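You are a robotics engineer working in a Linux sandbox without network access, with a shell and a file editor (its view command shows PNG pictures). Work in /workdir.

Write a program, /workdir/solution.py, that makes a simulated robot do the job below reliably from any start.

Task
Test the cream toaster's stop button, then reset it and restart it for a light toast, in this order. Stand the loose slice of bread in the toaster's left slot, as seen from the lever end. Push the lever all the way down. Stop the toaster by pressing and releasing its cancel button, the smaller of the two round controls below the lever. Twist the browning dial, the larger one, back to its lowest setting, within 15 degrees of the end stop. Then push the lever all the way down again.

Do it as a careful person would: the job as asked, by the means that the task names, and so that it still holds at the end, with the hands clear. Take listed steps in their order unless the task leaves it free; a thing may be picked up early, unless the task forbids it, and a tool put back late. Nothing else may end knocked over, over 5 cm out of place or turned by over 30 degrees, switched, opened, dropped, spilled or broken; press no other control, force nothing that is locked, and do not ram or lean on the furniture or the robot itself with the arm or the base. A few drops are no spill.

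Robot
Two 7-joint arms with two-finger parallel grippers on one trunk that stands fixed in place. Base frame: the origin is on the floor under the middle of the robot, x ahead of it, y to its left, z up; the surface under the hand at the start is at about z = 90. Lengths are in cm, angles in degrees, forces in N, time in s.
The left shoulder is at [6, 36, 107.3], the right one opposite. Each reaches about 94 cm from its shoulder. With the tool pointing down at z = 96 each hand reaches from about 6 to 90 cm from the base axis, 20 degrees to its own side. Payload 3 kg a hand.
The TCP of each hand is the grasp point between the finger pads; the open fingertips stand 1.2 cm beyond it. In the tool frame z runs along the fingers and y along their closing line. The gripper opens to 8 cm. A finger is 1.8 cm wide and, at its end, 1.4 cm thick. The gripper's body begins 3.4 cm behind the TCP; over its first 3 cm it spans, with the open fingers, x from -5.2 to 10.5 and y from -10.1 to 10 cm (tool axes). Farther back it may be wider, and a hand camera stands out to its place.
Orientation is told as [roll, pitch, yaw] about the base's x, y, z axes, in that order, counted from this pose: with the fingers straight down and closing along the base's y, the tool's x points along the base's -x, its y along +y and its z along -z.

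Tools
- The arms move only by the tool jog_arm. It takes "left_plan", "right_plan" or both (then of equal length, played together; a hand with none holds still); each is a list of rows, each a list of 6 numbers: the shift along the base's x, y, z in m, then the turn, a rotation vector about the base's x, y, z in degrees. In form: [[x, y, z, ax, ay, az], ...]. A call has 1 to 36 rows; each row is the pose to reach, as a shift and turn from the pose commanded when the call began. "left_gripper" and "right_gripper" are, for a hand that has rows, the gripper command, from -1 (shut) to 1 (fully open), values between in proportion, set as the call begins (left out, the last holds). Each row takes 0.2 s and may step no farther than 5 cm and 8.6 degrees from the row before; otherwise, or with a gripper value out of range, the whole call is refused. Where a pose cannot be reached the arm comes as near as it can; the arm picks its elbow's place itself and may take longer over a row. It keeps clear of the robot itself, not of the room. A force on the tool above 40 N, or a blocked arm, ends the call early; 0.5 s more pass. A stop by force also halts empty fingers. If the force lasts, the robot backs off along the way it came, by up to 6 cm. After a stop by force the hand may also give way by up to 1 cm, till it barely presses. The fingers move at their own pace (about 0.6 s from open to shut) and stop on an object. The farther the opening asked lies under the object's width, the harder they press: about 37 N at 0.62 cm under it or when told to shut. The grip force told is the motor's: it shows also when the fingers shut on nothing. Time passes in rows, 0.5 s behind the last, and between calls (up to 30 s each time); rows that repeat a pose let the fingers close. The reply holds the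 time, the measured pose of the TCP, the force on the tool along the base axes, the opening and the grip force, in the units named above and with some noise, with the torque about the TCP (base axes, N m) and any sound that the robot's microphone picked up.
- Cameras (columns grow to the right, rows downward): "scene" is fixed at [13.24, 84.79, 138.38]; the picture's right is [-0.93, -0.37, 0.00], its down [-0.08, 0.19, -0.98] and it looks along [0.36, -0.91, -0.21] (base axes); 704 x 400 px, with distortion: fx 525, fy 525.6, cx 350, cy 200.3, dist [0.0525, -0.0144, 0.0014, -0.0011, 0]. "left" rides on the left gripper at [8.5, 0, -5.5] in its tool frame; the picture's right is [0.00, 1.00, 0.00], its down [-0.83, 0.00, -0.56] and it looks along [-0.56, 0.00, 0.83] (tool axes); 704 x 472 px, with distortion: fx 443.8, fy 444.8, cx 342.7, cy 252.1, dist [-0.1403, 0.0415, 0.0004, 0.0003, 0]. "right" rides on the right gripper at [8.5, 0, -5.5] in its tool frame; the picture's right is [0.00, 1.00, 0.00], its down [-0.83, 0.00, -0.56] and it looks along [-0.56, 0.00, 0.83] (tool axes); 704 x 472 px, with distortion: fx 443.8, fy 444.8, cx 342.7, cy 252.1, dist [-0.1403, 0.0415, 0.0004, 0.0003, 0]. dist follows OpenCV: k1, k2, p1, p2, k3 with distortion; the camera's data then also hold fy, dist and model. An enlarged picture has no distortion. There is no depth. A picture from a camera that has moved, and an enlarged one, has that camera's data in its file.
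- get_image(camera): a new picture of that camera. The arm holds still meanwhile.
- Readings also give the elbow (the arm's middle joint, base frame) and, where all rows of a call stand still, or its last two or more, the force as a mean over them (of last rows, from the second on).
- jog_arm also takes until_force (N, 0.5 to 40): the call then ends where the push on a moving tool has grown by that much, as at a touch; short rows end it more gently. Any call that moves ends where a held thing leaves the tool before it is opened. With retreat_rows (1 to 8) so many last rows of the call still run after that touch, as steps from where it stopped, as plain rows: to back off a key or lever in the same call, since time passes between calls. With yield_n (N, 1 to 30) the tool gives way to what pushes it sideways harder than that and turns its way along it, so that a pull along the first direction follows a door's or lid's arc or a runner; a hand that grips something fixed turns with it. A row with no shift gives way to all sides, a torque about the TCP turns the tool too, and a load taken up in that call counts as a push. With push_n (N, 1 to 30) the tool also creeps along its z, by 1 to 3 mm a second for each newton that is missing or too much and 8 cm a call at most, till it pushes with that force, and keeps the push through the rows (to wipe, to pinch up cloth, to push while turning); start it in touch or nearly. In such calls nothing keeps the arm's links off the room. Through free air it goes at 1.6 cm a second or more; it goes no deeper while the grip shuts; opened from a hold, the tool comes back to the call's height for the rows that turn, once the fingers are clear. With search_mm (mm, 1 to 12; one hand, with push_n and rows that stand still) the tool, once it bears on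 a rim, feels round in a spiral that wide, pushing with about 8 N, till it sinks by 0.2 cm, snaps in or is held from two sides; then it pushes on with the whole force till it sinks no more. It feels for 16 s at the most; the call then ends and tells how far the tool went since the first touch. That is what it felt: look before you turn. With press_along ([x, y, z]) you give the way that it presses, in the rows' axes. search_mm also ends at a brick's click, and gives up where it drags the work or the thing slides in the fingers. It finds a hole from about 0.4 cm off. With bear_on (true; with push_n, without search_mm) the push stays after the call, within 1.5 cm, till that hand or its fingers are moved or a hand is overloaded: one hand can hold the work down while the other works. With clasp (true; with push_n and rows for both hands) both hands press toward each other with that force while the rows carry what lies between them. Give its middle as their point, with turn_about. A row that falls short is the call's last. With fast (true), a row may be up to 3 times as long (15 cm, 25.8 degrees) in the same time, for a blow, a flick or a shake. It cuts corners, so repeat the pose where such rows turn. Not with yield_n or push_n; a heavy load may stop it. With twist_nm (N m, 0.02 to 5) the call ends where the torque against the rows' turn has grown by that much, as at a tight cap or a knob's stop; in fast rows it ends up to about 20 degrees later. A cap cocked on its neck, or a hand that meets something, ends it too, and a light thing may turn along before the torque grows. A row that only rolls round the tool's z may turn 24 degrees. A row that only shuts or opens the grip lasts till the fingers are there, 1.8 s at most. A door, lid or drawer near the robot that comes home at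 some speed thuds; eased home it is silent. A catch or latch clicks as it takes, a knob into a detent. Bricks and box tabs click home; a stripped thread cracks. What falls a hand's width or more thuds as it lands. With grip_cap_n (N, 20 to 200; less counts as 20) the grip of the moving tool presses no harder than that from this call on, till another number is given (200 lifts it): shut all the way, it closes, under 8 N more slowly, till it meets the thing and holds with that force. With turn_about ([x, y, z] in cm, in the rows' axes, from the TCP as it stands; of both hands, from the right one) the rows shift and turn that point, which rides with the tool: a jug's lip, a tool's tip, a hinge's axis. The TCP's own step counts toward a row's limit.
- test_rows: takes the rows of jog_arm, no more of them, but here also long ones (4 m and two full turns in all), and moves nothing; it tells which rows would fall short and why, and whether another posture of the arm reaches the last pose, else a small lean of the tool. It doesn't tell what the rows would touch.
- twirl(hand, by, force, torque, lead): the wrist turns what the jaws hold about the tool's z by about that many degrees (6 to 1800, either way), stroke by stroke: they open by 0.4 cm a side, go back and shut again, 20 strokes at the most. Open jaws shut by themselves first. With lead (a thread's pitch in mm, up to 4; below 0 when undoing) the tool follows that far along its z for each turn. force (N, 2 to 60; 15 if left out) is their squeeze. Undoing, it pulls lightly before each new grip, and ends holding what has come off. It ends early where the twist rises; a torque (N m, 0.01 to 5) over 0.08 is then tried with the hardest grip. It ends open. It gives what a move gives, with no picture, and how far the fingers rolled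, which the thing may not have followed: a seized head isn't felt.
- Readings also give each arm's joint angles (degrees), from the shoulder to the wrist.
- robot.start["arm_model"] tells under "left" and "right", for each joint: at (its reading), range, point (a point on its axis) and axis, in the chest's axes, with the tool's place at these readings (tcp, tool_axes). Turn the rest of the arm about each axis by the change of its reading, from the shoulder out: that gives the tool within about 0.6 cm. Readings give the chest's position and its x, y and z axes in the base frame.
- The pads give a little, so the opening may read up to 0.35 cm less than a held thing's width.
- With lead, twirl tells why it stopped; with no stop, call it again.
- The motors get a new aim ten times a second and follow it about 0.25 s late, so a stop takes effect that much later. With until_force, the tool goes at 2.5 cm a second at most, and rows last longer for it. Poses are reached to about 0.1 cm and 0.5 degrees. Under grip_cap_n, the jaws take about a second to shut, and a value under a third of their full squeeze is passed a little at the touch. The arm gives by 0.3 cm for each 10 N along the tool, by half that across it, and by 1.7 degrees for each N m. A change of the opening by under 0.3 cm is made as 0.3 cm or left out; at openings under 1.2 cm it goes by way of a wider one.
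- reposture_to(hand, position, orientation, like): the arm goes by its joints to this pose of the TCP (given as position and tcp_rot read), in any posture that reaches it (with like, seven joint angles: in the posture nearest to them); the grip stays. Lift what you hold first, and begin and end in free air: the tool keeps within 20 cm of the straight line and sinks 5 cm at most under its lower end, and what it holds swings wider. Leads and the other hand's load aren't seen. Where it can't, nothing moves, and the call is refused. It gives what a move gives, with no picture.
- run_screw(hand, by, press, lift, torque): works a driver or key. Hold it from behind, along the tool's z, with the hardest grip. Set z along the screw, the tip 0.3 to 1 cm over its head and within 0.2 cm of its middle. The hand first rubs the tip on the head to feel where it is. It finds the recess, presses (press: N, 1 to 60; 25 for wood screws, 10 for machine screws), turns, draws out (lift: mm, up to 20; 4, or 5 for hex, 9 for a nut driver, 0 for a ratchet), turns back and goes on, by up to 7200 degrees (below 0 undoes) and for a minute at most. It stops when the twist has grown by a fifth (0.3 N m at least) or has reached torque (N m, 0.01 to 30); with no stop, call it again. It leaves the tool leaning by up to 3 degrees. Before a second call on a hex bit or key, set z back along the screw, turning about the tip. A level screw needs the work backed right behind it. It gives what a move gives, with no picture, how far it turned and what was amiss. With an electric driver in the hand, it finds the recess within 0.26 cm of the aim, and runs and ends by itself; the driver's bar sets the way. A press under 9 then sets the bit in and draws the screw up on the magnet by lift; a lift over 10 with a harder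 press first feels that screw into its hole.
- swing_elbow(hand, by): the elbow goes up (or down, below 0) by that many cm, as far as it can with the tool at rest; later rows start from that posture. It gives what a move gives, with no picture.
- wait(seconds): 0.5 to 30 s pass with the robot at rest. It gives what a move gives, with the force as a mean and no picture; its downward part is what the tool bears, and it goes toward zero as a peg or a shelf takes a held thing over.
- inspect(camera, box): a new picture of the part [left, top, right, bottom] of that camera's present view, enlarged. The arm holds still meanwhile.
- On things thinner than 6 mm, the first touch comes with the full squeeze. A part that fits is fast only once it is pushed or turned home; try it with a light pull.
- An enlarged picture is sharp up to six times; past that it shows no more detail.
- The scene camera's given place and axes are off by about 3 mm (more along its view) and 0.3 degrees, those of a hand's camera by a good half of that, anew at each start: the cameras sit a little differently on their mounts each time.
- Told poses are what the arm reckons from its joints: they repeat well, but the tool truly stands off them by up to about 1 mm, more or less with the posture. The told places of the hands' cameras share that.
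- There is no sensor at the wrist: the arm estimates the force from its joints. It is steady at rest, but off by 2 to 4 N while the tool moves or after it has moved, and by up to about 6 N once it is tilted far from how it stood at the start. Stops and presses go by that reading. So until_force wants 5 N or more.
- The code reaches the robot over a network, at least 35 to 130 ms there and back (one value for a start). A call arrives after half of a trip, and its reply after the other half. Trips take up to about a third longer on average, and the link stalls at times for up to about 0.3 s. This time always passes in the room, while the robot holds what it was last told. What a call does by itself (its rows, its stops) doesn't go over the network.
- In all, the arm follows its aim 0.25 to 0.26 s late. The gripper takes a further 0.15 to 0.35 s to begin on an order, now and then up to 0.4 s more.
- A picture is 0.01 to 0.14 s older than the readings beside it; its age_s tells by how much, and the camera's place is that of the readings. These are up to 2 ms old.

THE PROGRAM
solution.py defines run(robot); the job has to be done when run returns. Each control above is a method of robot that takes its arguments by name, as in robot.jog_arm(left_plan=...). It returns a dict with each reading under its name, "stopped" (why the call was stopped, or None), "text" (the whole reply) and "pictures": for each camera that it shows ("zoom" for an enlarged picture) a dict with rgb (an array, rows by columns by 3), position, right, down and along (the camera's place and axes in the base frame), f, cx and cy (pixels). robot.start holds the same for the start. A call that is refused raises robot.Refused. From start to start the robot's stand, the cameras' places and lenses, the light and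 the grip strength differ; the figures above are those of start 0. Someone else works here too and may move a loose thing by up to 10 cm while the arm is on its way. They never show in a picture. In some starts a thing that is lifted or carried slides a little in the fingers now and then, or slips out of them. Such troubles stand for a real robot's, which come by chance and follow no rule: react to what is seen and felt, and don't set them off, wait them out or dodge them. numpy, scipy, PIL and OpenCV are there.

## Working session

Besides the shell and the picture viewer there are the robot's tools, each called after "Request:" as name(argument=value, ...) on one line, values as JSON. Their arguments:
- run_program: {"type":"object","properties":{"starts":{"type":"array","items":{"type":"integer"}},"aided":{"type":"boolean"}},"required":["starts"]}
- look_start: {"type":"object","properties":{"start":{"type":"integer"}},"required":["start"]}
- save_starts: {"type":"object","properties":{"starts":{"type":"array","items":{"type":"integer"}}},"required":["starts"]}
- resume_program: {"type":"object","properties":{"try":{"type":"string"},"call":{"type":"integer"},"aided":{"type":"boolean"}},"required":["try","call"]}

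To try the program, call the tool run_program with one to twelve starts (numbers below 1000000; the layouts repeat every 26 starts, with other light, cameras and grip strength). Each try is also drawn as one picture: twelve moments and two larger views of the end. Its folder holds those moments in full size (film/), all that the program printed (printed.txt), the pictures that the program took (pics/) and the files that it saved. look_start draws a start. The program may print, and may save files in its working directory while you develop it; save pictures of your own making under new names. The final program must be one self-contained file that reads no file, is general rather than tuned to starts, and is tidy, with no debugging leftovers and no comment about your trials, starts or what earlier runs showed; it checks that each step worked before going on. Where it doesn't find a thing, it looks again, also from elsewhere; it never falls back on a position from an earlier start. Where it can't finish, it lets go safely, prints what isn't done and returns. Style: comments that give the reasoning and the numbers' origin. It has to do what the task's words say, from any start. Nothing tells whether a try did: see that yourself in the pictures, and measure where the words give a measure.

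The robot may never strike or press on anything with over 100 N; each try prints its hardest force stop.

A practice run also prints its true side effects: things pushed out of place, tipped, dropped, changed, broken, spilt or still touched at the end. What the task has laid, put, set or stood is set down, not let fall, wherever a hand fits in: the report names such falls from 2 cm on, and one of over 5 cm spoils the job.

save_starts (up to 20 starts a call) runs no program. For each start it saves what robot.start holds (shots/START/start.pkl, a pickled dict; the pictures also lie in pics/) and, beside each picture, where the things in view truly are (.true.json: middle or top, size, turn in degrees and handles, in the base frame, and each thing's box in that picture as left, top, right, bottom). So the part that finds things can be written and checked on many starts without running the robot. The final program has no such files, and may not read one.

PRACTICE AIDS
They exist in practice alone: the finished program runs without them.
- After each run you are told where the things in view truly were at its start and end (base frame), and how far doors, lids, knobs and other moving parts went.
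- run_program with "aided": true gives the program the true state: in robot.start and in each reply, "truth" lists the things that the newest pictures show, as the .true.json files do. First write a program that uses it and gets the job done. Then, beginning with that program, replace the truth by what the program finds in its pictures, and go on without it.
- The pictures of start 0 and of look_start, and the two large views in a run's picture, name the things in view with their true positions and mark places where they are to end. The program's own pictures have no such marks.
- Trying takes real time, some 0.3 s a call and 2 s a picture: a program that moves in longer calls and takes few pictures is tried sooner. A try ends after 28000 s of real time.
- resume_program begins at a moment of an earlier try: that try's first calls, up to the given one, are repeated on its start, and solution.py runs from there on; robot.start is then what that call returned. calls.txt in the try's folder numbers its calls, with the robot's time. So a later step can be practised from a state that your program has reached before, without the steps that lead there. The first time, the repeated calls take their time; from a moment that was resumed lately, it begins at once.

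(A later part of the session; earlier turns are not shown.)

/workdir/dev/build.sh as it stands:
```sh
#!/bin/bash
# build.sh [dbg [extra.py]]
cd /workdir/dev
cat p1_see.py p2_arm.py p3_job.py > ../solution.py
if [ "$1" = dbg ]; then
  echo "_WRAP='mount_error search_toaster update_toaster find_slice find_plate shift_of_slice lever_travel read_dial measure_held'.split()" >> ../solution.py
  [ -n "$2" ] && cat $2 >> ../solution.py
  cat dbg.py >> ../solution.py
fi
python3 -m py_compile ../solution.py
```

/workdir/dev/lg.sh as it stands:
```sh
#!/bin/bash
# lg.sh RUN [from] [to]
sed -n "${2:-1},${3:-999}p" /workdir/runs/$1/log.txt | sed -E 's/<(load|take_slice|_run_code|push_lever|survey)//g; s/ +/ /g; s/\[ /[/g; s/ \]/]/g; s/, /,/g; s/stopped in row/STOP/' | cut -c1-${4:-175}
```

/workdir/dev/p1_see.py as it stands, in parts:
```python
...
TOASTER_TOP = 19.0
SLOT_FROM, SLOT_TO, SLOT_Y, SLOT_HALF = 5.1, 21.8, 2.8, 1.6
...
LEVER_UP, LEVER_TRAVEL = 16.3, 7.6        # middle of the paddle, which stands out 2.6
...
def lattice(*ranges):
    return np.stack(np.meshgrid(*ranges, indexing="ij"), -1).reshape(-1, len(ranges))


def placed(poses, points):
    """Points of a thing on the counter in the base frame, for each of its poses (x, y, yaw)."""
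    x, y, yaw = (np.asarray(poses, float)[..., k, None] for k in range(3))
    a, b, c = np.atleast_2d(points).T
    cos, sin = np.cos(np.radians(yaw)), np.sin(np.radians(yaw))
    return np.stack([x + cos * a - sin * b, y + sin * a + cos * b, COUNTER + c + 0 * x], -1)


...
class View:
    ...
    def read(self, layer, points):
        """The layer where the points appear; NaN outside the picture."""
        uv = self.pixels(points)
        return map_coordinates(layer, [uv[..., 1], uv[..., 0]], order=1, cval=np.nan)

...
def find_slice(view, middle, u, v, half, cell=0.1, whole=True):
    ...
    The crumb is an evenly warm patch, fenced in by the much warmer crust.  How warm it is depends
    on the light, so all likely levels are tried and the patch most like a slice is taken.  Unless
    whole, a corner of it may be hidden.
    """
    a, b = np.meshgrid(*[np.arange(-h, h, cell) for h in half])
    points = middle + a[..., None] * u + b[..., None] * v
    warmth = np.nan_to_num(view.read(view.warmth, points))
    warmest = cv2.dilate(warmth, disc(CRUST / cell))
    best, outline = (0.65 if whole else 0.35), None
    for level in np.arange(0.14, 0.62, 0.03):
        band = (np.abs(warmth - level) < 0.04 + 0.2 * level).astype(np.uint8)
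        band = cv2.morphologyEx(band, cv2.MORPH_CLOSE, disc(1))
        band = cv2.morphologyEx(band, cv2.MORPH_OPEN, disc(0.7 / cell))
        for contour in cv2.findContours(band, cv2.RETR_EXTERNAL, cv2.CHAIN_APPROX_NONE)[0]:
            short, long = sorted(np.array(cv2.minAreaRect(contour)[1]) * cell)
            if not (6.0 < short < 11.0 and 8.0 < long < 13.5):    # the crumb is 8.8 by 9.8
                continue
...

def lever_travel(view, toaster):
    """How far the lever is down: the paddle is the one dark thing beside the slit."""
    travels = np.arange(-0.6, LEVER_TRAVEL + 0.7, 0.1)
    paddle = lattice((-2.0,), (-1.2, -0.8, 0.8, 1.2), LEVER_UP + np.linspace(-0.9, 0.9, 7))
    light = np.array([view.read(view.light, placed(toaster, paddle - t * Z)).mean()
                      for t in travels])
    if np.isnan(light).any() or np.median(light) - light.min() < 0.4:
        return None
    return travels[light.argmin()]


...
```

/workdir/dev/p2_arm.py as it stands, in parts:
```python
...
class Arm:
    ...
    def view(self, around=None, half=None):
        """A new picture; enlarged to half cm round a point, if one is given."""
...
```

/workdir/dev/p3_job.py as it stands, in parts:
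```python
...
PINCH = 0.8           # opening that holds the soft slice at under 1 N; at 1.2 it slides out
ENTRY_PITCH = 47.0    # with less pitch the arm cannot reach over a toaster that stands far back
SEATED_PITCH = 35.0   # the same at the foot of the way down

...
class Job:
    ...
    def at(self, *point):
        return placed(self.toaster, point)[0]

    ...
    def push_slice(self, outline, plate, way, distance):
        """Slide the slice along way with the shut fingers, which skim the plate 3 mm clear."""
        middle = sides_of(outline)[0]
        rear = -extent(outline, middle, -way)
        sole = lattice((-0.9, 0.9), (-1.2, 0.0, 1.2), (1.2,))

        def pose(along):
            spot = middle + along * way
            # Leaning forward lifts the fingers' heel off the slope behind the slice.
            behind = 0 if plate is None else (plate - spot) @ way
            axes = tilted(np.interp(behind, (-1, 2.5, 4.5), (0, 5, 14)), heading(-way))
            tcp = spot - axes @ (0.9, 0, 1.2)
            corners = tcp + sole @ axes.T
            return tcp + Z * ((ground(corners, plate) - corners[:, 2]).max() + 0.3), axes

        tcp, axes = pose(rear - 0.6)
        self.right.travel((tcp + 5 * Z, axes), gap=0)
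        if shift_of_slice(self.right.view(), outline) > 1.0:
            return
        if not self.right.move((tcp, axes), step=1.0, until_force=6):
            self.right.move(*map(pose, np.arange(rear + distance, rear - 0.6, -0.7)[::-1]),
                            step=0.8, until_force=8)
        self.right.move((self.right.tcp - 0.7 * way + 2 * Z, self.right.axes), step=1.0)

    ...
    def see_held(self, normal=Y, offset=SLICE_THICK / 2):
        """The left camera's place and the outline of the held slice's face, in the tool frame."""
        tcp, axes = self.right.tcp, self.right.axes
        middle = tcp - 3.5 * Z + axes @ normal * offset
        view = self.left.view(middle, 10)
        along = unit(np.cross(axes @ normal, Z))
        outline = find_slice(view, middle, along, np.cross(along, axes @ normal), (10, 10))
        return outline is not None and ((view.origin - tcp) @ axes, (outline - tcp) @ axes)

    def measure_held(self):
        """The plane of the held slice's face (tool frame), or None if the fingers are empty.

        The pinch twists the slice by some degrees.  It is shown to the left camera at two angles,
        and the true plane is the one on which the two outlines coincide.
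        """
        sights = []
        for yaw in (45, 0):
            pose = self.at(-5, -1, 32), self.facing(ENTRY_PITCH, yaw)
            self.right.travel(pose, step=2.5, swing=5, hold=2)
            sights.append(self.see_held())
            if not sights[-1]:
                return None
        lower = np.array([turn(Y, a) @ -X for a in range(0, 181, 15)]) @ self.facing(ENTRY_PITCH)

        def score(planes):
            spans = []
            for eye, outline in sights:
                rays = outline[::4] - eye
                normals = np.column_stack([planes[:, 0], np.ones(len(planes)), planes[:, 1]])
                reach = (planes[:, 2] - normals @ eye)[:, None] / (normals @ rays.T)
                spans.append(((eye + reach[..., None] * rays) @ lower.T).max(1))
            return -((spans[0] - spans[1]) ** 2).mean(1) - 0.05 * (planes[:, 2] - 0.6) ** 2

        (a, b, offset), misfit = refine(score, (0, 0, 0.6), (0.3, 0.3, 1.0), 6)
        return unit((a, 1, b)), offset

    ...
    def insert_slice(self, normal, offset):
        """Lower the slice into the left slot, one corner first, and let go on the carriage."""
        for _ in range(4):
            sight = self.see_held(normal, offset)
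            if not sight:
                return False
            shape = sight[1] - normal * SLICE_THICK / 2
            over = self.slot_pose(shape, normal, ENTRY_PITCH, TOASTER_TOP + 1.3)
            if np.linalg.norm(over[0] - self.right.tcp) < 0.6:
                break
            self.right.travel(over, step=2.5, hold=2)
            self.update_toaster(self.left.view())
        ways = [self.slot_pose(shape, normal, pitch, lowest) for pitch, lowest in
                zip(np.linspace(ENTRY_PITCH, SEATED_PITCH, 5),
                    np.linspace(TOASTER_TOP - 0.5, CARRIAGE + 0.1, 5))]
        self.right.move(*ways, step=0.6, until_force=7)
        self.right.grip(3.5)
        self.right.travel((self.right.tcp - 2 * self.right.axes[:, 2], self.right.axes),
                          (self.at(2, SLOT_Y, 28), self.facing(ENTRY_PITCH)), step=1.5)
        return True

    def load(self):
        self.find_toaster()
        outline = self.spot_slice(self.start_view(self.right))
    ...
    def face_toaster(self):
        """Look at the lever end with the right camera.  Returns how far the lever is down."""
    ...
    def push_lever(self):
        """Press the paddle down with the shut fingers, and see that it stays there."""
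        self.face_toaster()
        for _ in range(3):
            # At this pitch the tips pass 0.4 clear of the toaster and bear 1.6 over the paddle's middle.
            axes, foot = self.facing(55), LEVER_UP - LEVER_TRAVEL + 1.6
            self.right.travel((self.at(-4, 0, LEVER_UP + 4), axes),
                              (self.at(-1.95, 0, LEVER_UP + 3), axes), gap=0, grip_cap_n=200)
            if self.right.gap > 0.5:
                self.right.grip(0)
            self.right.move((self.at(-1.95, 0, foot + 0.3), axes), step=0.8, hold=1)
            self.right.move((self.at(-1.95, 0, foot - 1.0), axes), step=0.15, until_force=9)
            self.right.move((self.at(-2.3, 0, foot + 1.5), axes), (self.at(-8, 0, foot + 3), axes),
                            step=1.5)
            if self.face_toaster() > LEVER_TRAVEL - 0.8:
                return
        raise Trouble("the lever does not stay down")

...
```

```bash
cd /workdir/dev; python3 - <<'E'
s=open('p1_see.py').read()
s=s.replace("(0.65 if whole else 0.35)","(0.6 if whole else 0.35)")
s=s.replace('''def lever_travel(''','''def slots_hidden(view, toaster):
    """How many cm of the left and of the right slot are hidden, seen from the left and above."""
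    along = np.arange(SLOT_FROM + 0.5, SLOT_TO - 0.4, 0.25)
    cream = np.nanmedian(view.read(view.light, placed(toaster, lattice(along, (6.2,), (TOASTER_TOP,)))))
    return tuple(0.25 * np.sum(view.read(view.light, placed(toaster, lattice(
        along, (y,), (TOASTER_TOP,)))) > cream - 0.8) for y in (SLOT_Y - 0.8, -SLOT_Y - 1.1))


def lever_travel(''')
open('p1_see.py','w').write(s)
s=open('p3_job.py').read()
s=s.replace("ENTRY_PITCH = 47.0 ","ENTRY_PITCH = 44.0 ").replace("SEATED_PITCH = 35.0","SEATED_PITCH = 37.0")
s=s.replace("np.cross(along, axes @ normal), (10, 10))","np.cross(along, axes @ normal), (10, 10),\n                             whole=False)")
s=s.replace("self.at(-5, -1, 32)","self.at(-8, -2, 32)")
s=s.replace('''step=1.5)
        return True

    def load''','''step=1.5)
        slots_hidden(self.left.view(), self.toaster)
        return True

    def load''')
s=s.replace('''            if self.face_toaster() > LEVER_TRAVEL - 0.8:
''','''            if self.face_toaster() > LEVER_TRAVEL - 0.8:
                slots_hidden(self.left.view(), self.toaster)
''')
open('p3_job.py','w').write(s)
E
sed -i 's/read_dial measure_held/read_dial measure_held slots_hidden/' build.sh; ./build.sh dbg
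```

```text
(no output)
```

Request:
run_program(starts=[5,6,7,8,9,10,11,12,13,14,15,16], aided=true)

```text
start 5: the program ran to its end; ended at 139 s after 82 calls; force stops 0; side effects: none; picture: runs/015_start5/film.png
truly, at the start (base frame, cm): slice of bread middle [57.9, -35.1, 91.7]; toaster lever middle [83.1, -10.0, 102.6], slid to -0.0 (shut 0.0, open 7.6); toaster cancel button middle [72.5, -7.0, 93.8], slid to -0.0 (shut 0.0, open 0.2); toaster browning dial middle [72.2, -13.0, 93.8], turned to 100.0 degrees (shut 0.0, open 250.0); kernel cup middle [56.4, 15.2, 93.0], turned -120.0 degrees; pie plate middle [58.0, -35.0, 91.2], turned -90.0 degrees
truly, at the end (base frame, cm): slice of bread middle [87.6, -7.5, 99.4]; toaster lever middle [83.1, -10.0, 95.1], slid to 7.54 (shut 0.0, open 7.6); toaster cancel button middle [72.5, -7.0, 93.8], slid to -0.0 (shut 0.0, open 0.2); toaster browning dial middle [72.2, -13.0, 93.8], turned to 0.0 degrees (shut 0.0, open 250.0); toaster middle [86.2, -10.0, 99.5], turned -90.0 degrees; pie plate middle [58.0, -35.0, 91.2], turned -90.0 degrees; pan cupboard drawer middle [64.4, -15.2, 74.7], slid to 0.0 (shut 0.0, open 37.4)
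truly, parts that move: toaster lever slides from 0 (shut) to 76 (open) mm: -0 at the start, -0 to 75.5 on the way, 75.4 at the end; toaster cancel button slides from 0 (shut) to 2 (open) mm: -0 at the start, -0 to 1.4 on the way, -0 at the end; toaster browning dial turns from 0 (shut) to 250 (open) degrees: 100 at the start, -0 to 100 on the way, 0 at the end; popper hood turns from 0 (shut) to 105 (open) degrees: -0 at the start, -0 to -0 on the way, -0 at the end; pan cupboard drawer slides from 0 (shut) to 374 (open) mm: 0 at the start, 0 to 0 on the way, 0 at the end
Done.

start 6: the program ran to its end; ended at 124 s after 74 calls; force stops 0; side effects: none; picture: runs/015_start6/film.png
truly, at the start (base frame, cm): slice of bread middle [52.9, -40.1, 91.7]; toaster lever middle [78.1, -15.0, 102.6], slid to -0.0 (shut 0.0, open 7.6); toaster cancel button middle [67.5, -12.0, 93.8], slid to -0.0 (shut 0.0, open 0.2); toaster browning dial middle [67.1, -18.0, 93.8], turned to 100.0 degrees (shut 0.0, open 250.0); kernel cup middle [51.4, 10.2, 93.0], turned -120.0 degrees; pie plate middle [53.0, -40.0, 91.2], turned -90.0 degrees; popcorn bowl middle [63.0, 35.0, 95.0], turned -90.0 degrees
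truly, at the end (base frame, cm): slice of bread middle [79.1, -11.9, 99.3]; toaster lever middle [78.1, -15.0, 95.1], slid to 7.54 (shut 0.0, open 7.6); toaster cancel button middle [67.6, -12.0, 93.8], slid to -0.0 (shut 0.0, open 0.2); toaster browning dial middle [67.2, -18.0, 93.8], turned to 0.0 degrees (shut 0.0, open 250.0); toaster middle [81.2, -15.0, 99.5], turned -90.0 degrees; pie plate middle [53.0, -40.0, 91.2], turned -90.0 degrees
truly, parts that move: toaster lever slides from 0 (shut) to 76 (open) mm: -0 at the start, -0 to 75.5 on the way, 75.4 at the end; toaster cancel button slides from 0 (shut) to 2 (open) mm: -0 at the start, -0 to 1.3 on the way, -0 at the end; toaster browning dial turns from 0 (shut) to 250 (open) degrees: 100 at the start, 0 to 100 on the way, 0 at the end; popper hood turns from 0 (shut) to 105 (open) degrees: -0 at the start, -0 to -0 on the way, -0 at the end
Done.

start 7: the program ran to its end; ended at 127 s after 74 calls; force stops 0; side effects: none; picture: runs/015_start7/film.png
truly, at the start (base frame, cm): slice of bread middle [57.9, -30.1, 91.7]; toaster lever middle [83.1, -5.0, 102.6], slid to -0.0 (shut 0.0, open 7.6); toaster cancel button middle [72.5, -2.0, 93.8], slid to -0.0 (shut 0.0, open 0.2); toaster browning dial middle [72.2, -8.0, 93.8], turned to 100.0 degrees (shut 0.0, open 250.0); pie plate middle [58.0, -30.0, 91.2], turned -90.0 degrees; kernel cup middle [56.4, 20.2, 93.0], turned -120.0 degrees
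truly, at the end (base frame, cm): slice of bread middle [84.9, -1.9, 99.3]; toaster lever middle [83.1, -5.0, 95.1], slid to 7.54 (shut 0.0, open 7.6); toaster cancel button middle [72.5, -2.1, 93.8], slid to -0.0 (shut 0.0, open 0.2); toaster browning dial middle [72.2, -8.1, 93.8], turned to 0.0 degrees (shut 0.0, open 250.0); toaster middle [86.2, -5.0, 99.5], turned -90.0 degrees; pie plate middle [58.0, -30.0, 91.2], turned -90.0 degrees; pan cupboard drawer middle [64.4, -10.2, 74.7], slid to 0.0 (shut 0.0, open 37.4)
truly, parts that move: toaster lever slides from 0 (shut) to 76 (open) mm: -0 at the start, -0 to 75.5 on the way, 75.4 at the end; toaster cancel button slides from 0 (shut) to 2 (open) mm: -0 at the start, -0 to 1.4 on the way, -0 at the end; toaster browning dial turns from 0 (shut) to 250 (open) degrees: 100 at the start, -0 to 100 on the way, 0 at the end; popper hood turns from 0 (shut) to 105 (open) degrees: -0 at the start, -0 to -0 on the way, -0 at the end; pan cupboard drawer slides from 0 (shut) to 374 (open) mm: 0 at the start, 0 to 0 on the way, 0 at the end
Done.

start 8: the program ran to its end; ended at 127 s after 77 calls; force stops 0; side effects: none; picture: runs/015_start8/film.png
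truly, at the start (base frame, cm): slice of bread middle [57.9, -35.1, 91.7]; toaster lever middle [83.1, -10.0, 102.6], slid to -0.0 (shut 0.0, open 7.6); toaster cancel button middle [72.5, -7.0, 93.8], slid to -0.0 (shut 0.0, open 0.2); toaster browning dial middle [72.2, -13.0, 93.8], turned to 100.0 degrees (shut 0.0, open 250.0); kernel cup middle [56.4, 15.2, 93.0], turned -120.0 degrees; popper hood middle [89.6, 40.0, 117.5], turned to -0.0 degrees (shut 0.0, open 105.0); popcorn bowl middle [68.0, 40.0, 95.0], turned -90.0 degrees
truly, at the end (base frame, cm): slice of bread middle [83.6, -7.5, 99.4]; toaster lever middle [83.1, -10.0, 95.1], slid to 7.54 (shut 0.0, open 7.6); toaster cancel button middle [72.5, -7.0, 93.8], slid to -0.0 (shut 0.0, open 0.2); toaster browning dial middle [72.2, -13.0, 93.8], turned to 0.0 degrees (shut 0.0, open 250.0); toaster middle [86.2, -10.0, 99.5], turned -90.0 degrees; pie plate middle [58.0, -35.0, 91.2], turned -90.0 degrees; kernel cup middle [56.4, 15.2, 93.0], turned -120.0 degrees; popper hood middle [89.6, 40.0, 117.5], turned to -0.0 degrees (shut 0.0, open 105.0); pan cupboard drawer middle [64.4, -15.2, 74.7], slid to 0.0 (shut 0.0, open 37.4)
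truly, parts that move: toaster lever slides from 0 (shut) to 76 (open) mm: -0 at the start, -0 to 75.5 on the way, 75.4 at the end; toaster cancel button slides from 0 (shut) to 2 (open) mm: -0 at the start, -0 to 1.4 on the way, -0 at the end; toaster browning dial turns from 0 (shut) to 250 (open) degrees: 100 at the start, 0 to 100 on the way, 0 at the end; popper hood turns from 0 (shut) to 105 (open) degrees: -0 at the start, -0 to -0 on the way, -0 at the end; pan cupboard drawer slides from 0 (shut) to 374 (open) mm: 0 at the start, 0 to 0 on the way, 0 at the end; popper switch slides from 0 (shut) to 2 (open) mm: -0 at the start, -0 to -0 on the way, -0 at the end
Done.

start 9: the program ran to its end; ended at 133 s after 74 calls; force stops 0; side effects: none; picture: runs/015_start9/film.png
truly, at the start (base frame, cm): slice of bread middle [52.9, -40.0, 91.7]; toaster lever middle [78.1, -15.0, 102.6], slid to -0.0 (shut 0.0, open 7.6); toaster cancel button middle [67.5, -12.0, 93.8], slid to -0.0 (shut 0.0, open 0.2); toaster browning dial middle [67.2, -18.0, 93.8], turned to 100.0 degrees (shut 0.0, open 250.0); kernel cup middle [51.4, 10.2, 93.0], turned -120.0 degrees; pie plate middle [53.0, -40.0, 91.2], turned -90.0 degrees; popcorn bowl middle [63.0, 35.0, 95.0], turned -90.0 degrees
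truly, at the end (base frame, cm): slice of bread middle [79.7, -11.8, 99.4]; toaster lever middle [78.1, -15.0, 95.1], slid to 7.54 (shut 0.0, open 7.6); toaster cancel button middle [67.5, -12.0, 93.8], slid to -0.0 (shut 0.0, open 0.2); toaster browning dial middle [67.2, -18.0, 93.8], turned to 0.0 degrees (shut 0.0, open 250.0); toaster middle [81.2, -15.0, 99.5], turned -90.0 degrees; pie plate middle [53.0, -40.0, 91.2], turned -90.0 degrees; kernel cup middle [51.4, 10.2, 93.0], turned -120.0 degrees; popper hood middle [84.6, 35.0, 117.5], turned to -0.0 degrees (shut 0.0, open 105.0); pan cupboard drawer middle [59.4, -20.2, 74.7], slid to 0.0 (shut 0.0, open 37.4)
truly, parts that move: toaster lever slides from 0 (shut) to 76 (open) mm: -0 at the start, -0 to 75.5 on the way, 75.4 at the end; toaster cancel button slides from 0 (shut) to 2 (open) mm: -0 at the start, -0 to 1.7 on the way, -0 at the end; toaster browning dial turns from 0 (shut) to 250 (open) degrees: 100 at the start, -0 to 100.1 on the way, 0 at the end; popper hood turns from 0 (shut) to 105 (open) degrees: -0 at the start, -0 to -0 on the way, -0 at the end; pan cupboard drawer slides from 0 (shut) to 374 (open) mm: 0 at the start, 0 to 0 on the way, 0 at the end
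Done.

start 10: the program ran to its end; ended at 121 s after 74 calls; force stops 0; side effects: none; picture: runs/015_start10/film.png
truly, at the start (base frame, cm): slice of bread middle [57.9, -30.0, 91.7]; toaster lever middle [83.1, -5.0, 102.6], slid to -0.0 (shut 0.0, open 7.6); toaster cancel button middle [72.5, -2.0, 93.8], slid to -0.0 (shut 0.0, open 0.2); toaster browning dial middle [72.2, -8.0, 93.8], turned to 100.0 degrees (shut 0.0, open 250.0); pie plate middle [58.0, -30.0, 91.2], turned -90.0 degrees; kernel cup middle [56.4, 20.2, 93.0], turned -120.0 degrees
truly, at the end (base frame, cm): slice of bread middle [84.0, -1.7, 99.4]; toaster lever middle [83.1, -5.0, 95.1], slid to 7.54 (shut 0.0, open 7.6); toaster cancel button middle [72.5, -2.0, 93.8], slid to -0.0 (shut 0.0, open 0.2); toaster browning dial middle [72.2, -8.0, 93.8], turned to 0.0 degrees (shut 0.0, open 250.0); toaster middle [86.2, -5.0, 99.5], turned -90.0 degrees; pie plate middle [58.0, -30.0, 91.2], turned -90.0 degrees; kernel cup middle [56.4, 20.2, 93.0], turned -120.0 degrees; popper hood middle [89.6, 45.0, 117.5], turned to -0.0 degrees (shut 0.0, open 105.0); pan cupboard drawer middle [64.4, -10.2, 74.7], slid to 0.0 (shut 0.0, open 37.4)
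truly, parts that move: toaster lever slides from 0 (shut) to 76 (open) mm: -0 at the start, -0 to 75.5 on the way, 75.4 at the end; toaster cancel button slides from 0 (shut) to 2 (open) mm: -0 at the start, -0 to 1.4 on the way, -0 at the end; toaster browning dial turns from 0 (shut) to 250 (open) degrees: 100 at the start, -0 to 100 on the way, 0 at the end; popper hood turns from 0 (shut) to 105 (open) degrees: -0 at the start, -0 to -0 on the way, -0 at the end; pan cupboard drawer slides from 0 (shut) to 374 (open) mm: 0 at the start, 0 to 0 on the way, 0 at the end; popper switch slides from 0 (shut) to 2 (open) mm: -0 at the start, -0 to -0 on the way, -0 at the end
Done.

start 11: the program ran to its end; ended at 132 s after 74 calls; force stops 0; side effects: none; picture: runs/015_start11/film.png
truly, at the start (base frame, cm): slice of bread middle [57.9, -35.0, 91.7]; toaster lever middle [83.1, -10.0, 102.6], slid to -0.0 (shut 0.0, open 7.6); toaster cancel button middle [72.5, -7.0, 93.8], slid to -0.0 (shut 0.0, open 0.2); toaster browning dial middle [72.2, -13.0, 93.8], turned to 100.0 degrees (shut 0.0, open 250.0); pie plate middle [58.0, -35.0, 91.2], turned -90.0 degrees; kernel cup middle [56.4, 15.2, 93.0], turned -120.0 degrees
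truly, at the end (base frame, cm): slice of bread middle [84.3, -6.9, 99.3]; toaster lever middle [83.1, -10.0, 95.1], slid to 7.54 (shut 0.0, open 7.6); toaster cancel button middle [72.6, -7.0, 93.8], slid to -0.0 (shut 0.0, open 0.2); toaster browning dial middle [72.2, -13.0, 93.8], turned to 0.0 degrees (shut 0.0, open 250.0); toaster middle [86.3, -10.0, 99.5], turned -90.0 degrees; pie plate middle [58.0, -35.0, 91.2], turned -90.0 degrees; kernel cup middle [56.4, 15.2, 93.0], turned -120.0 degrees; popper hood middle [89.6, 40.0, 117.5], turned to -0.0 degrees (shut 0.0, open 105.0)
truly, parts that move: toaster lever slides from 0 (shut) to 76 (open) mm: -0 at the start, -0 to 75.5 on the way, 75.4 at the end; toaster cancel button slides from 0 (shut) to 2 (open) mm: -0 at the start, -0 to 1 on the way, -0 at the end; toaster browning dial turns from 0 (shut) to 250 (open) degrees: 100 at the start, 0 to 100 on the way, 0 at the end; popper hood turns from 0 (shut) to 105 (open) degrees: -0 at the start, -0 to -0 on the way, -0 at the end
Done.

start 12: the program ran to its end; ended at 126 s after 74 calls; force stops 0; side effects: none; picture: runs/015_start12/film.png
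truly, at the start (base frame, cm): slice of bread middle [57.9, -30.0, 91.7]; toaster lever middle [83.1, -5.0, 102.6], slid to -0.0 (shut 0.0, open 7.6); toaster cancel button middle [72.5, -2.0, 93.8], slid to -0.0 (shut 0.0, open 0.2); toaster browning dial middle [72.2, -8.0, 93.8], turned to 100.0 degrees (shut 0.0, open 250.0); kernel cup middle [56.4, 20.2, 93.0], turned -120.0 degrees; pie plate middle [58.0, -30.0, 91.2], turned -90.0 degrees
truly, at the end (base frame, cm): slice of bread middle [83.8, -2.4, 99.3]; toaster lever middle [83.1, -4.9, 95.1], slid to 7.54 (shut 0.0, open 7.6); toaster cancel button middle [72.6, -1.9, 93.8], slid to -0.0 (shut 0.0, open 0.2); toaster browning dial middle [72.2, -7.9, 93.8], turned to 0.0 degrees (shut 0.0, open 250.0); toaster middle [86.2, -4.9, 99.5], turned -90.0 degrees; pie plate middle [58.0, -30.0, 91.2], turned -90.0 degrees; pan cupboard drawer middle [64.4, -10.2, 74.7], slid to 0.0 (shut 0.0, open 37.4)
truly, parts that move: toaster lever slides from 0 (shut) to 76 (open) mm: -0 at the start, -0 to 75.5 on the way, 75.4 at the end; toaster cancel button slides from 0 (shut) to 2 (open) mm: -0 at the start, -0 to 1.9 on the way, -0 at the end; toaster browning dial turns from 0 (shut) to 250 (open) degrees: 100 at the start, -0 to 100 on the way, 0 at the end; popper hood turns from 0 (shut) to 105 (open) degrees: -0 at the start, -0 to -0 on the way, -0 at the end; pan cupboard drawer slides from 0 (shut) to 374 (open) mm: 0 at the start, 0 to 0 on the way, 0 at the end
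Done.

start 13: the program ran to its end; ended at 146 s after 92 calls; force stops 0; side effects: none; picture: runs/015_start13/film.png
truly, at the start (base frame, cm): slice of bread middle [57.9, -35.0, 91.7]; toaster lever middle [83.1, -10.0, 102.6], slid to -0.0 (shut 0.0, open 7.6); toaster cancel button middle [72.5, -7.0, 93.8], slid to -0.0 (shut 0.0, open 0.2); toaster browning dial middle [72.2, -13.0, 93.8], turned to 100.0 degrees (shut 0.0, open 250.0); kernel cup middle [56.4, 15.2, 93.0], turned -120.0 degrees; pie plate middle [58.0, -35.0, 91.2], turned -90.0 degrees
truly, at the end (base frame, cm): slice of bread middle [84.1, -6.9, 99.3]; toaster lever middle [83.1, -10.0, 95.1], slid to 7.54 (shut 0.0, open 7.6); toaster cancel button middle [72.5, -7.0, 93.8], slid to -0.0 (shut 0.0, open 0.2); toaster browning dial middle [72.2, -13.0, 93.8], turned to 0.0 degrees (shut 0.0, open 250.0); toaster middle [86.2, -10.0, 99.5], turned -90.0 degrees; pie plate middle [58.0, -35.0, 91.2], turned -90.0 degrees; kernel cup middle [56.4, 15.2, 93.0], turned -120.0 degrees; popper hood middle [89.6, 40.0, 117.5], turned to -0.0 degrees (shut 0.0, open 105.0)
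truly, parts that move: toaster lever slides from 0 (shut) to 76 (open) mm: -0 at the start, -0 to 75.5 on the way, 75.4 at the end; toaster cancel button slides from 0 (shut) to 2 (open) mm: -0 at the start, -0 to 1.5 on the way, -0 at the end; toaster browning dial turns from 0 (shut) to 250 (open) degrees: 100 at the start, 0 to 100 on the way, 0 at the end; popper hood turns from 0 (shut) to 105 (open) degrees: -0 at the start, -0 to -0 on the way, -0 at the end
Done.

start 14: the program ran to its end; ended at 131 s after 74 calls; force stops 0; side effects: none; picture: runs/015_start14/film.png
truly, at the start (base frame, cm): slice of bread middle [57.9, -30.1, 91.7]; toaster lever middle [83.1, -5.0, 102.6], slid to -0.0 (shut 0.0, open 7.6); toaster cancel button middle [72.5, -2.0, 93.8], slid to -0.0 (shut 0.0, open 0.2); toaster browning dial middle [72.2, -8.0, 93.8], turned to 100.0 degrees (shut 0.0, open 250.0); kernel cup middle [56.4, 20.2, 93.0], turned -120.0 degrees; pie plate middle [58.0, -30.0, 91.2], turned -90.0 degrees
truly, at the end (base frame, cm): slice of bread middle [84.4, -1.8, 99.4]; toaster lever middle [83.1, -5.0, 95.1], slid to 7.54 (shut 0.0, open 7.6); toaster cancel button middle [72.5, -2.0, 93.8], slid to -0.0 (shut 0.0, open 0.2); toaster browning dial middle [72.2, -8.0, 93.8], turned to 0.0 degrees (shut 0.0, open 250.0); toaster middle [86.2, -5.0, 99.5], turned -90.0 degrees; pie plate middle [58.0, -30.0, 91.2], turned -90.0 degrees; kernel cup middle [56.4, 20.2, 93.0], turned -120.0 degrees; popper hood middle [89.6, 45.0, 117.5], turned to -0.0 degrees (shut 0.0, open 105.0); pan cupboard drawer middle [64.4, -10.2, 74.7], slid to 0.0 (shut 0.0, open 37.4)
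truly, parts that move: toaster lever slides from 0 (shut) to 76 (open) mm: -0 at the start, -0 to 75.5 on the way, 75.4 at the end; toaster cancel button slides from 0 (shut) to 2 (open) mm: -0 at the start, -0 to 1.5 on the way, -0 at the end; toaster browning dial turns from 0 (shut) to 250 (open) degrees: 100 at the start, -0 to 100 on the way, 0 at the end; popper hood turns from 0 (shut) to 105 (open) degrees: -0 at the start, -0 to -0 on the way, -0 at the end; pan cupboard drawer slides from 0 (shut) to 374 (open) mm: 0 at the start, 0 to 0 on the way, 0 at the end; popper switch slides from 0 (shut) to 2 (open) mm: -0 at the start, -0 to -0 on the way, -0 at the end
Done.

start 15: the program ran to its end; ended at 127 s after 74 calls; force stops 0; side effects: none; picture: runs/015_start15/film.png
truly, at the start (base frame, cm): slice of bread middle [57.9, -35.1, 91.7]; toaster lever middle [83.1, -10.0, 102.6], slid to -0.0 (shut 0.0, open 7.6); toaster cancel button middle [72.5, -7.0, 93.8], slid to -0.0 (shut 0.0, open 0.2); toaster browning dial middle [72.2, -13.0, 93.8], turned to 100.0 degrees (shut 0.0, open 250.0); kernel cup middle [56.4, 15.2, 93.0], turned -120.0 degrees; pie plate middle [58.0, -35.0, 91.2], turned -90.0 degrees
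truly, at the end (base frame, cm): slice of bread middle [83.9, -6.9, 99.4]; toaster lever middle [83.1, -10.0, 95.1], slid to 7.55 (shut 0.0, open 7.6); toaster cancel button middle [72.5, -7.1, 93.8], slid to -0.0 (shut 0.0, open 0.2); toaster browning dial middle [72.2, -13.1, 93.8], turned to 0.1 degrees (shut 0.0, open 250.0); toaster middle [86.2, -10.0, 99.5], turned -90.0 degrees; pie plate middle [58.0, -35.0, 91.2], turned -90.0 degrees; kernel cup middle [56.4, 15.2, 93.0], turned -120.0 degrees; popper hood middle [89.6, 40.0, 117.5], turned to -0.0 degrees (shut 0.0, open 105.0); pan cupboard drawer middle [64.4, -15.2, 74.7], slid to 0.0 (shut 0.0, open 37.4)
truly, parts that move: toaster lever slides from 0 (shut) to 76 (open) mm: -0 at the start, -0 to 75.5 on the way, 75.5 at the end; toaster cancel button slides from 0 (shut) to 2 (open) mm: -0 at the start, -0 to 1.5 on the way, -0 at the end; toaster browning dial turns from 0 (shut) to 250 (open) degrees: 100 at the start, -0 to 100 on the way, 0.1 at the end; popper hood turns from 0 (shut) to 105 (open) degrees: -0 at the start, -0 to -0 on the way, -0 at the end; pan cupboard drawer slides from 0 (shut) to 374 (open) mm: 0 at the start, 0 to 0 on the way, 0 at the end; popper switch slides from 0 (shut) to 2 (open) mm: -0 at the start, -0 to -0 on the way, -0 at the end
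Done.

start 16: the program ran to its end; ended at 129 s after 74 calls; force stops 0; side effects: none; picture: runs/015_start16/film.png
truly, at the start (base frame, cm): slice of bread middle [57.9, -30.1, 91.7]; toaster lever middle [83.1, -5.0, 102.6], slid to -0.0 (shut 0.0, open 7.6); toaster cancel button middle [72.5, -2.0, 93.8], slid to -0.0 (shut 0.0, open 0.2); toaster browning dial middle [72.2, -8.0, 93.8], turned to 100.0 degrees (shut 0.0, open 250.0); kernel cup middle [56.4, 20.2, 93.0], turned -120.0 degrees; pie plate middle [58.0, -30.0, 91.2], turned -90.0 degrees
truly, at the end (base frame, cm): slice of bread middle [84.1, -1.9, 99.4]; toaster lever middle [83.1, -5.0, 95.1], slid to 7.54 (shut 0.0, open 7.6); toaster cancel button middle [72.5, -2.1, 93.8], slid to -0.0 (shut 0.0, open 0.2); toaster browning dial middle [72.2, -8.1, 93.8], turned to 0.0 degrees (shut 0.0, open 250.0); toaster middle [86.2, -5.0, 99.5], turned -90.0 degrees; pie plate middle [58.0, -30.0, 91.2], turned -90.0 degrees
truly, parts that move: toaster lever slides from 0 (shut) to 76 (open) mm: -0 at the start, -0 to 75.5 on the way, 75.4 at the end; toaster cancel button slides from 0 (shut) to 2 (open) mm: -0 at the start, -0 to 1.1 on the way, -0 at the end; toaster browning dial turns from 0 (shut) to 250 (open) degrees: 100 at the start, -0 to 100 on the way, 0 at the end; pan cupboard drawer slides from 0 (shut) to 374 (open) mm: 0 at the start, 0 to 0 on the way, 0 at the end
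Done.
```

```bash
cd /workdir; cp dev/p3_job.py dev/p3_v1.py
for s in 5 6 7 8 9 10 11 12 13 14 15 16; do echo "== $s: $(grep -E 'measure_held \(|slots_hidden|shift_of|read_dial|heard: [a-z, ]*thud|None|False' runs/015_start$s/log.txt | sed -E 's/^t=([0-9.]+) ([a-z_]+).*heard/\1 \2 heard/; s/ +/ /g; s/shift_of_slice/sh/; s/slots_hidden/SH/; s/read_dial \(\[[^]]*\],/dial/; s/measure_held/M/' | tr '\n' ' ')"; done; for s in 5 8 13; do echo == $s; dev/lg.sh 015_start$s | grep -E 'insert_slice|inspect|find_slice' | sed -n '5,30p' | cut -c1-150; done
```

```text
== 5:  sh 0.56  sh 0.50  M ([ 0.09 0.99 -0.08], 0.32)  SH (12.00, 0.50)  SH (1.75, 1.50)  dial 100)  dial 17)  dial 0)  SH (0.25, 0.25) 
== 6:  sh 0.35  sh 0.50  M ([0.08 1. 0. ], 0.34)  SH (13.25, 0.00)  SH (3.25, 0.00)  dial 100)  dial 0)  SH (3.50, 0.00) 
== 7:  sh 0.35  sh 0.50  M ([ 0.07 1. -0.03], 0.48)  SH (13.00, 0.00)  SH (2.25, 0.75)  dial 100)  dial 0)  SH (2.25, 0.25) 
== 8:  sh 0.35  sh 0.50  M ([ 0.03 1. -0.05], 0.29)  SH (11.25, 3.00)  SH (2.00, 0.00)  dial 101)  dial 0)  SH (2.75, 0.50) 
== 9:  sh 0.25  sh 0.50  M ([ 0.06 1. -0.05], 0.37)  SH (13.25, 0.00)  SH (1.75, 1.50)  dial 100)  dial -1)  SH (2.25, 1.25) 
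== 10:  sh 0.56  sh 0.50  M ([ 0.06 1. -0.07], 0.16)  SH (13.00, 0.00)  SH (2.00, 1.00)  dial 101)  dial 1)  SH (2.25, 1.50) 
== 11:  sh 0.56  sh 0.50  M ([ 0.09 0.99 -0.12], 0.35)  SH (13.25, 0.00)  SH (3.00, 1.25)  dial 100)  dial -1)  SH (3.25, 1.50) 
== 12:  sh 0.50  sh 0.25  M ([ 0.05 1. -0.02], 0.24)  SH (12.50, 0.00)  SH (1.75, 1.50)  dial 100)  dial -1)  SH (2.00, 1.50) 
== 13:  sh 0.56  sh 0.50  M ([ 0.1 0.99 -0.07], 0.42)  SH (13.00, 0.00)  SH (2.50, 0.50)  dial 100)  dial 27)  dial 13)  dial 0)  SH (3.00, 0.50) 
== 14:  sh 0.56  sh 0.25  M ([ 0.07 1. -0.06], 0.32)  SH (13.00, 0.00)  SH (1.75, 1.00)  dial 100)  dial 0)  SH (1.50, 1.00) 
== 15:  sh 0.56  sh 0.50  M ([ 0.04 1. -0.06], 0.22)  SH (13.00, 0.00)  SH (1.75, 1.50)  dial 100)  dial 0)  SH (2.50, 1.00) 
== 16:  sh 0.35  sh 0.50  M ([ 0.09 0.99 -0.1 ], 0.34)  SH (13.00, 0.00)  SH (1.25, 1.00)  dial 101)  dial 0)  SH (0.00, 0.00) 
== 5
 find_slice outline[[51.53 -45.59 93.47]..[62.83 -35.69 93.47]]
 PIC 6 inspect left ([65.5,-11.2,117.7],[[69.6,-7.1,116.2],[68.7,-6.4,117.1],[61.4,-15.4,120.8],[62.4,-16.1,120.9]],123.4)
 find_slice outline[[61.29 -14.36 112.28]..[68.97 -6.76 123.18]]
 PIC 7 inspect left ([65.8,-12.0,117.7],[[71.6,-12.0,117.1],[71.4,-10.8,116.2],[59.9,-12.1,120.9],[60.1,-13.2,121.0]],123.4)
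 find_slice outline[[59.69 -11.3 112.41]..[71.69 -11.25 123.11]]
 PIC 8 inspect left ([65.8,-12.0,117.7],[[71.6,-12.0,117.1],[71.5,-10.9,116.2],[59.9,-12.0,120.9],[60.1,-13.2,120.9]],123.4)
 find_slice outline[[59.49 -12.27 112.51]..[71.4 -10.84 123.11]]
t=49.8 insert_slice r p=[83.1 -6.8 119.77] e=0.06 r=[0.3,-44.0,-7.1] F=[-0.2,-0.2,-1.4] g=0.78/0.4 q=[9,34,21,68,-45,48,52] 
 PIC 10 inspect left ([84.1,-6.9,115.5],[[89.9,-7.5,114.8],[89.9,-6.3,114.0],[78.3,-6.3,118.6],[78.4,-7.5,118.7]],121.2)
 find_slice outline[[77.8 -6.5 110.07]..[90.5 -6.45 119.97]]
t=53.7 insert_slice r p=[83.89 -6.93 112.28] e=0.07 r=[-0.4,-37.1,-7.6] F=[1.0,0.2,-1.1] g=0.78/0.7 q=[10,39,21,67,-42,49,51] 
t=55.9 grip<insert_slice r p=[83.9 -6.95 112.29] e=0.02 r=[-0.4,-37.1,-7.6] F=[1.4,-0.1,-0.8] g=3.49/0.0 q=[10,39,21,67,-42,49,51] 
t=58.2 insert_slice r p=[74.78 -7.27 118.01] e=0.12 r=[0.0,-43.8,-0.2] F=[-0.4,0.1,-0.7] g=3.49/0.1 q=[2,17,25,96,-44,35,53] 
== 8
 find_slice outline[[51.7 -45.7 93.42]..[63. -35.9 93.42]]
 PIC 6 inspect left ([65.4,-11.5,117.3],[[69.6,-7.5,116.3],[68.7,-6.7,117.1],[61.3,-15.3,120.7],[62.4,-16.2,113.6]],122.7)
 find_slice outline[[61.14 -14.59 111.97]..[68.86 -6.9 122.67]]
 PIC 7 inspect left ([65.7,-12.3,117.3],[[71.4,-12.5,117.1],[71.4,-11.3,118.0],[60.1,-12.0,120.8],[60.2,-13.4,113.6]],122.7)
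 find_slice outline[[59.77 -11.48 112.02]..[71.47 -11.45 122.32]]
 PIC 8 inspect left ([65.7,-12.2,117.3],[[71.4,-12.4,118.0],[71.3,-11.3,117.1],[60.1,-12.0,120.8],[60.1,-13.3,113.6]],122.7)
 find_slice outline[[59.66 -12.21 111.93]..[71.34 -11.42 122.32]]
t=49.1 insert_slice r p=[83.23 -6.96 120.37] e=0.05 r=[0.2,-44.1,-3.1] F=[0.7,-1.4,-0.3] g=0.78/0.8 q=[10,32,19,69,-41,44,46] 
 PIC 10 inspect left ([83.9,-7.1,115.4],[[89.7,-7.6,116.7],[89.6,-6.5,116.7],[78.0,-6.6,112.2],[78.0,-7.8,112.2]],120.7)
 find_slice outline[[78.03 -6.77 109.78]..[89.83 -6.5 120.28]]
t=50.5 insert_slice r p=[83.9 -6.95 120.9] e=0.03 r=[-0.4,-43.6,-2.7] F=[0.3,-1.1,-1.4] g=0.78/0.4 q=[10,34,19,65,-40,47,44] 
 PIC 12 inspect left ([84.3,-7.1,115.9],[[90.2,-7.6,116.9],[90.2,-6.5,116.8],[78.4,-6.6,112.9],[78.4,-7.8,112.9]],121.3)
 find_slice outline[[78.6 -6.73 110.2]..[90.2 -6.54 120.8]]
t=54.4 insert_slice r p=[85.02 -7.02 113.22] e=0.05 r=[0.3,-37.4,-3.2] F=[1.3,-2.2,1.3] g=0.78/0.1 q=[10,40,19,65,-38,46,43] 
t=56.6 grip<insert_slice r p=[85.02 -7.02 113.22] e=0.00 r=[0.3,-37.4,-2.7] F=[1.2,-2.2,1.2] g=3.48/0.0 q=[10,40,19,65,-37,46,42] 
t=59.1 insert_slice r p=[74.73 -7.43 118.02] e=0.07 r=[-0.3,-44.0,0.2] F=[0.9,-1.1,0.3] g=3.48/0.0 q=[7,16,19,97,-41,33,52] 
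== 13
 find_slice outline[[51.73 -45.84 93.42]..[63.03 -35.94 93.42]]
 PIC 7 inspect left ([65.7,-11.3,117.6],[[69.8,-7.2,116.1],[68.9,-6.5,117.0],[61.5,-15.4,120.7],[62.4,-16.1,120.8]],123.3)
 find_slice outline[[61.44 -14.37 112.54]..[69.2 -6.72 123.04]]
 PIC 8 inspect left ([65.9,-12.3,117.6],[[71.8,-12.3,116.1],[71.6,-11.2,116.9],[60.1,-12.0,120.7],[60.3,-13.3,120.0]],123.3)
 find_slice outline[[59.92 -11.49 112.33]..[72.12 -11.34 123.13]]
 PIC 9 inspect left ([65.9,-12.2,117.6],[[71.7,-12.2,116.1],[71.6,-11.0,116.9],[60.1,-12.1,120.7],[60.3,-13.3,120.0]],123.3)
 find_slice outline[[59.79 -12.22 112.52]..[71.93 -10.94 122.92]]
t=49.0 insert_slice r p=[83.08 -6.97 119.77] e=0.10 r=[0.2,-44.1,-7.0] F=[-0.2,1.6,-1.2] g=0.79/1.2 q=[9,33,21,69,-45,47,52] 
 PIC 11 inspect left ([84.2,-7.1,115.3],[[90.0,-7.6,114.6],[90.0,-6.4,113.8],[78.4,-6.5,118.5],[78.5,-7.7,117.7]],121.0)
 find_slice outline[[77.88 -6.67 109.96]..[90.58 -6.49 119.96]]
t=52.8 insert_slice r p=[84.07 -7.2 112.45] e=0.08 r=[0.1,-37.1,-7.1] F=[0.1,1.5,0.4] g=0.79/0.8 q=[9,39,21,67,-42,48,50] 
t=54.8 grip<insert_slice r p=[84.08 -7.12 112.42] e=0.09 r=[-0.1,-36.8,-7.3] F=[0.0,0.7,-0.3] g=3.5/0.2 q=[9,39,21,67,-42,49,50] 
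t=57.1 insert_slice r p=[74.79 -7.4 117.93] e=0.10 r=[0.0,-43.9,-0.1] F=[0.0,0.8,-0.3] g=3.5/0.0 q=[2,17,25,96,-44,34,53] 
```

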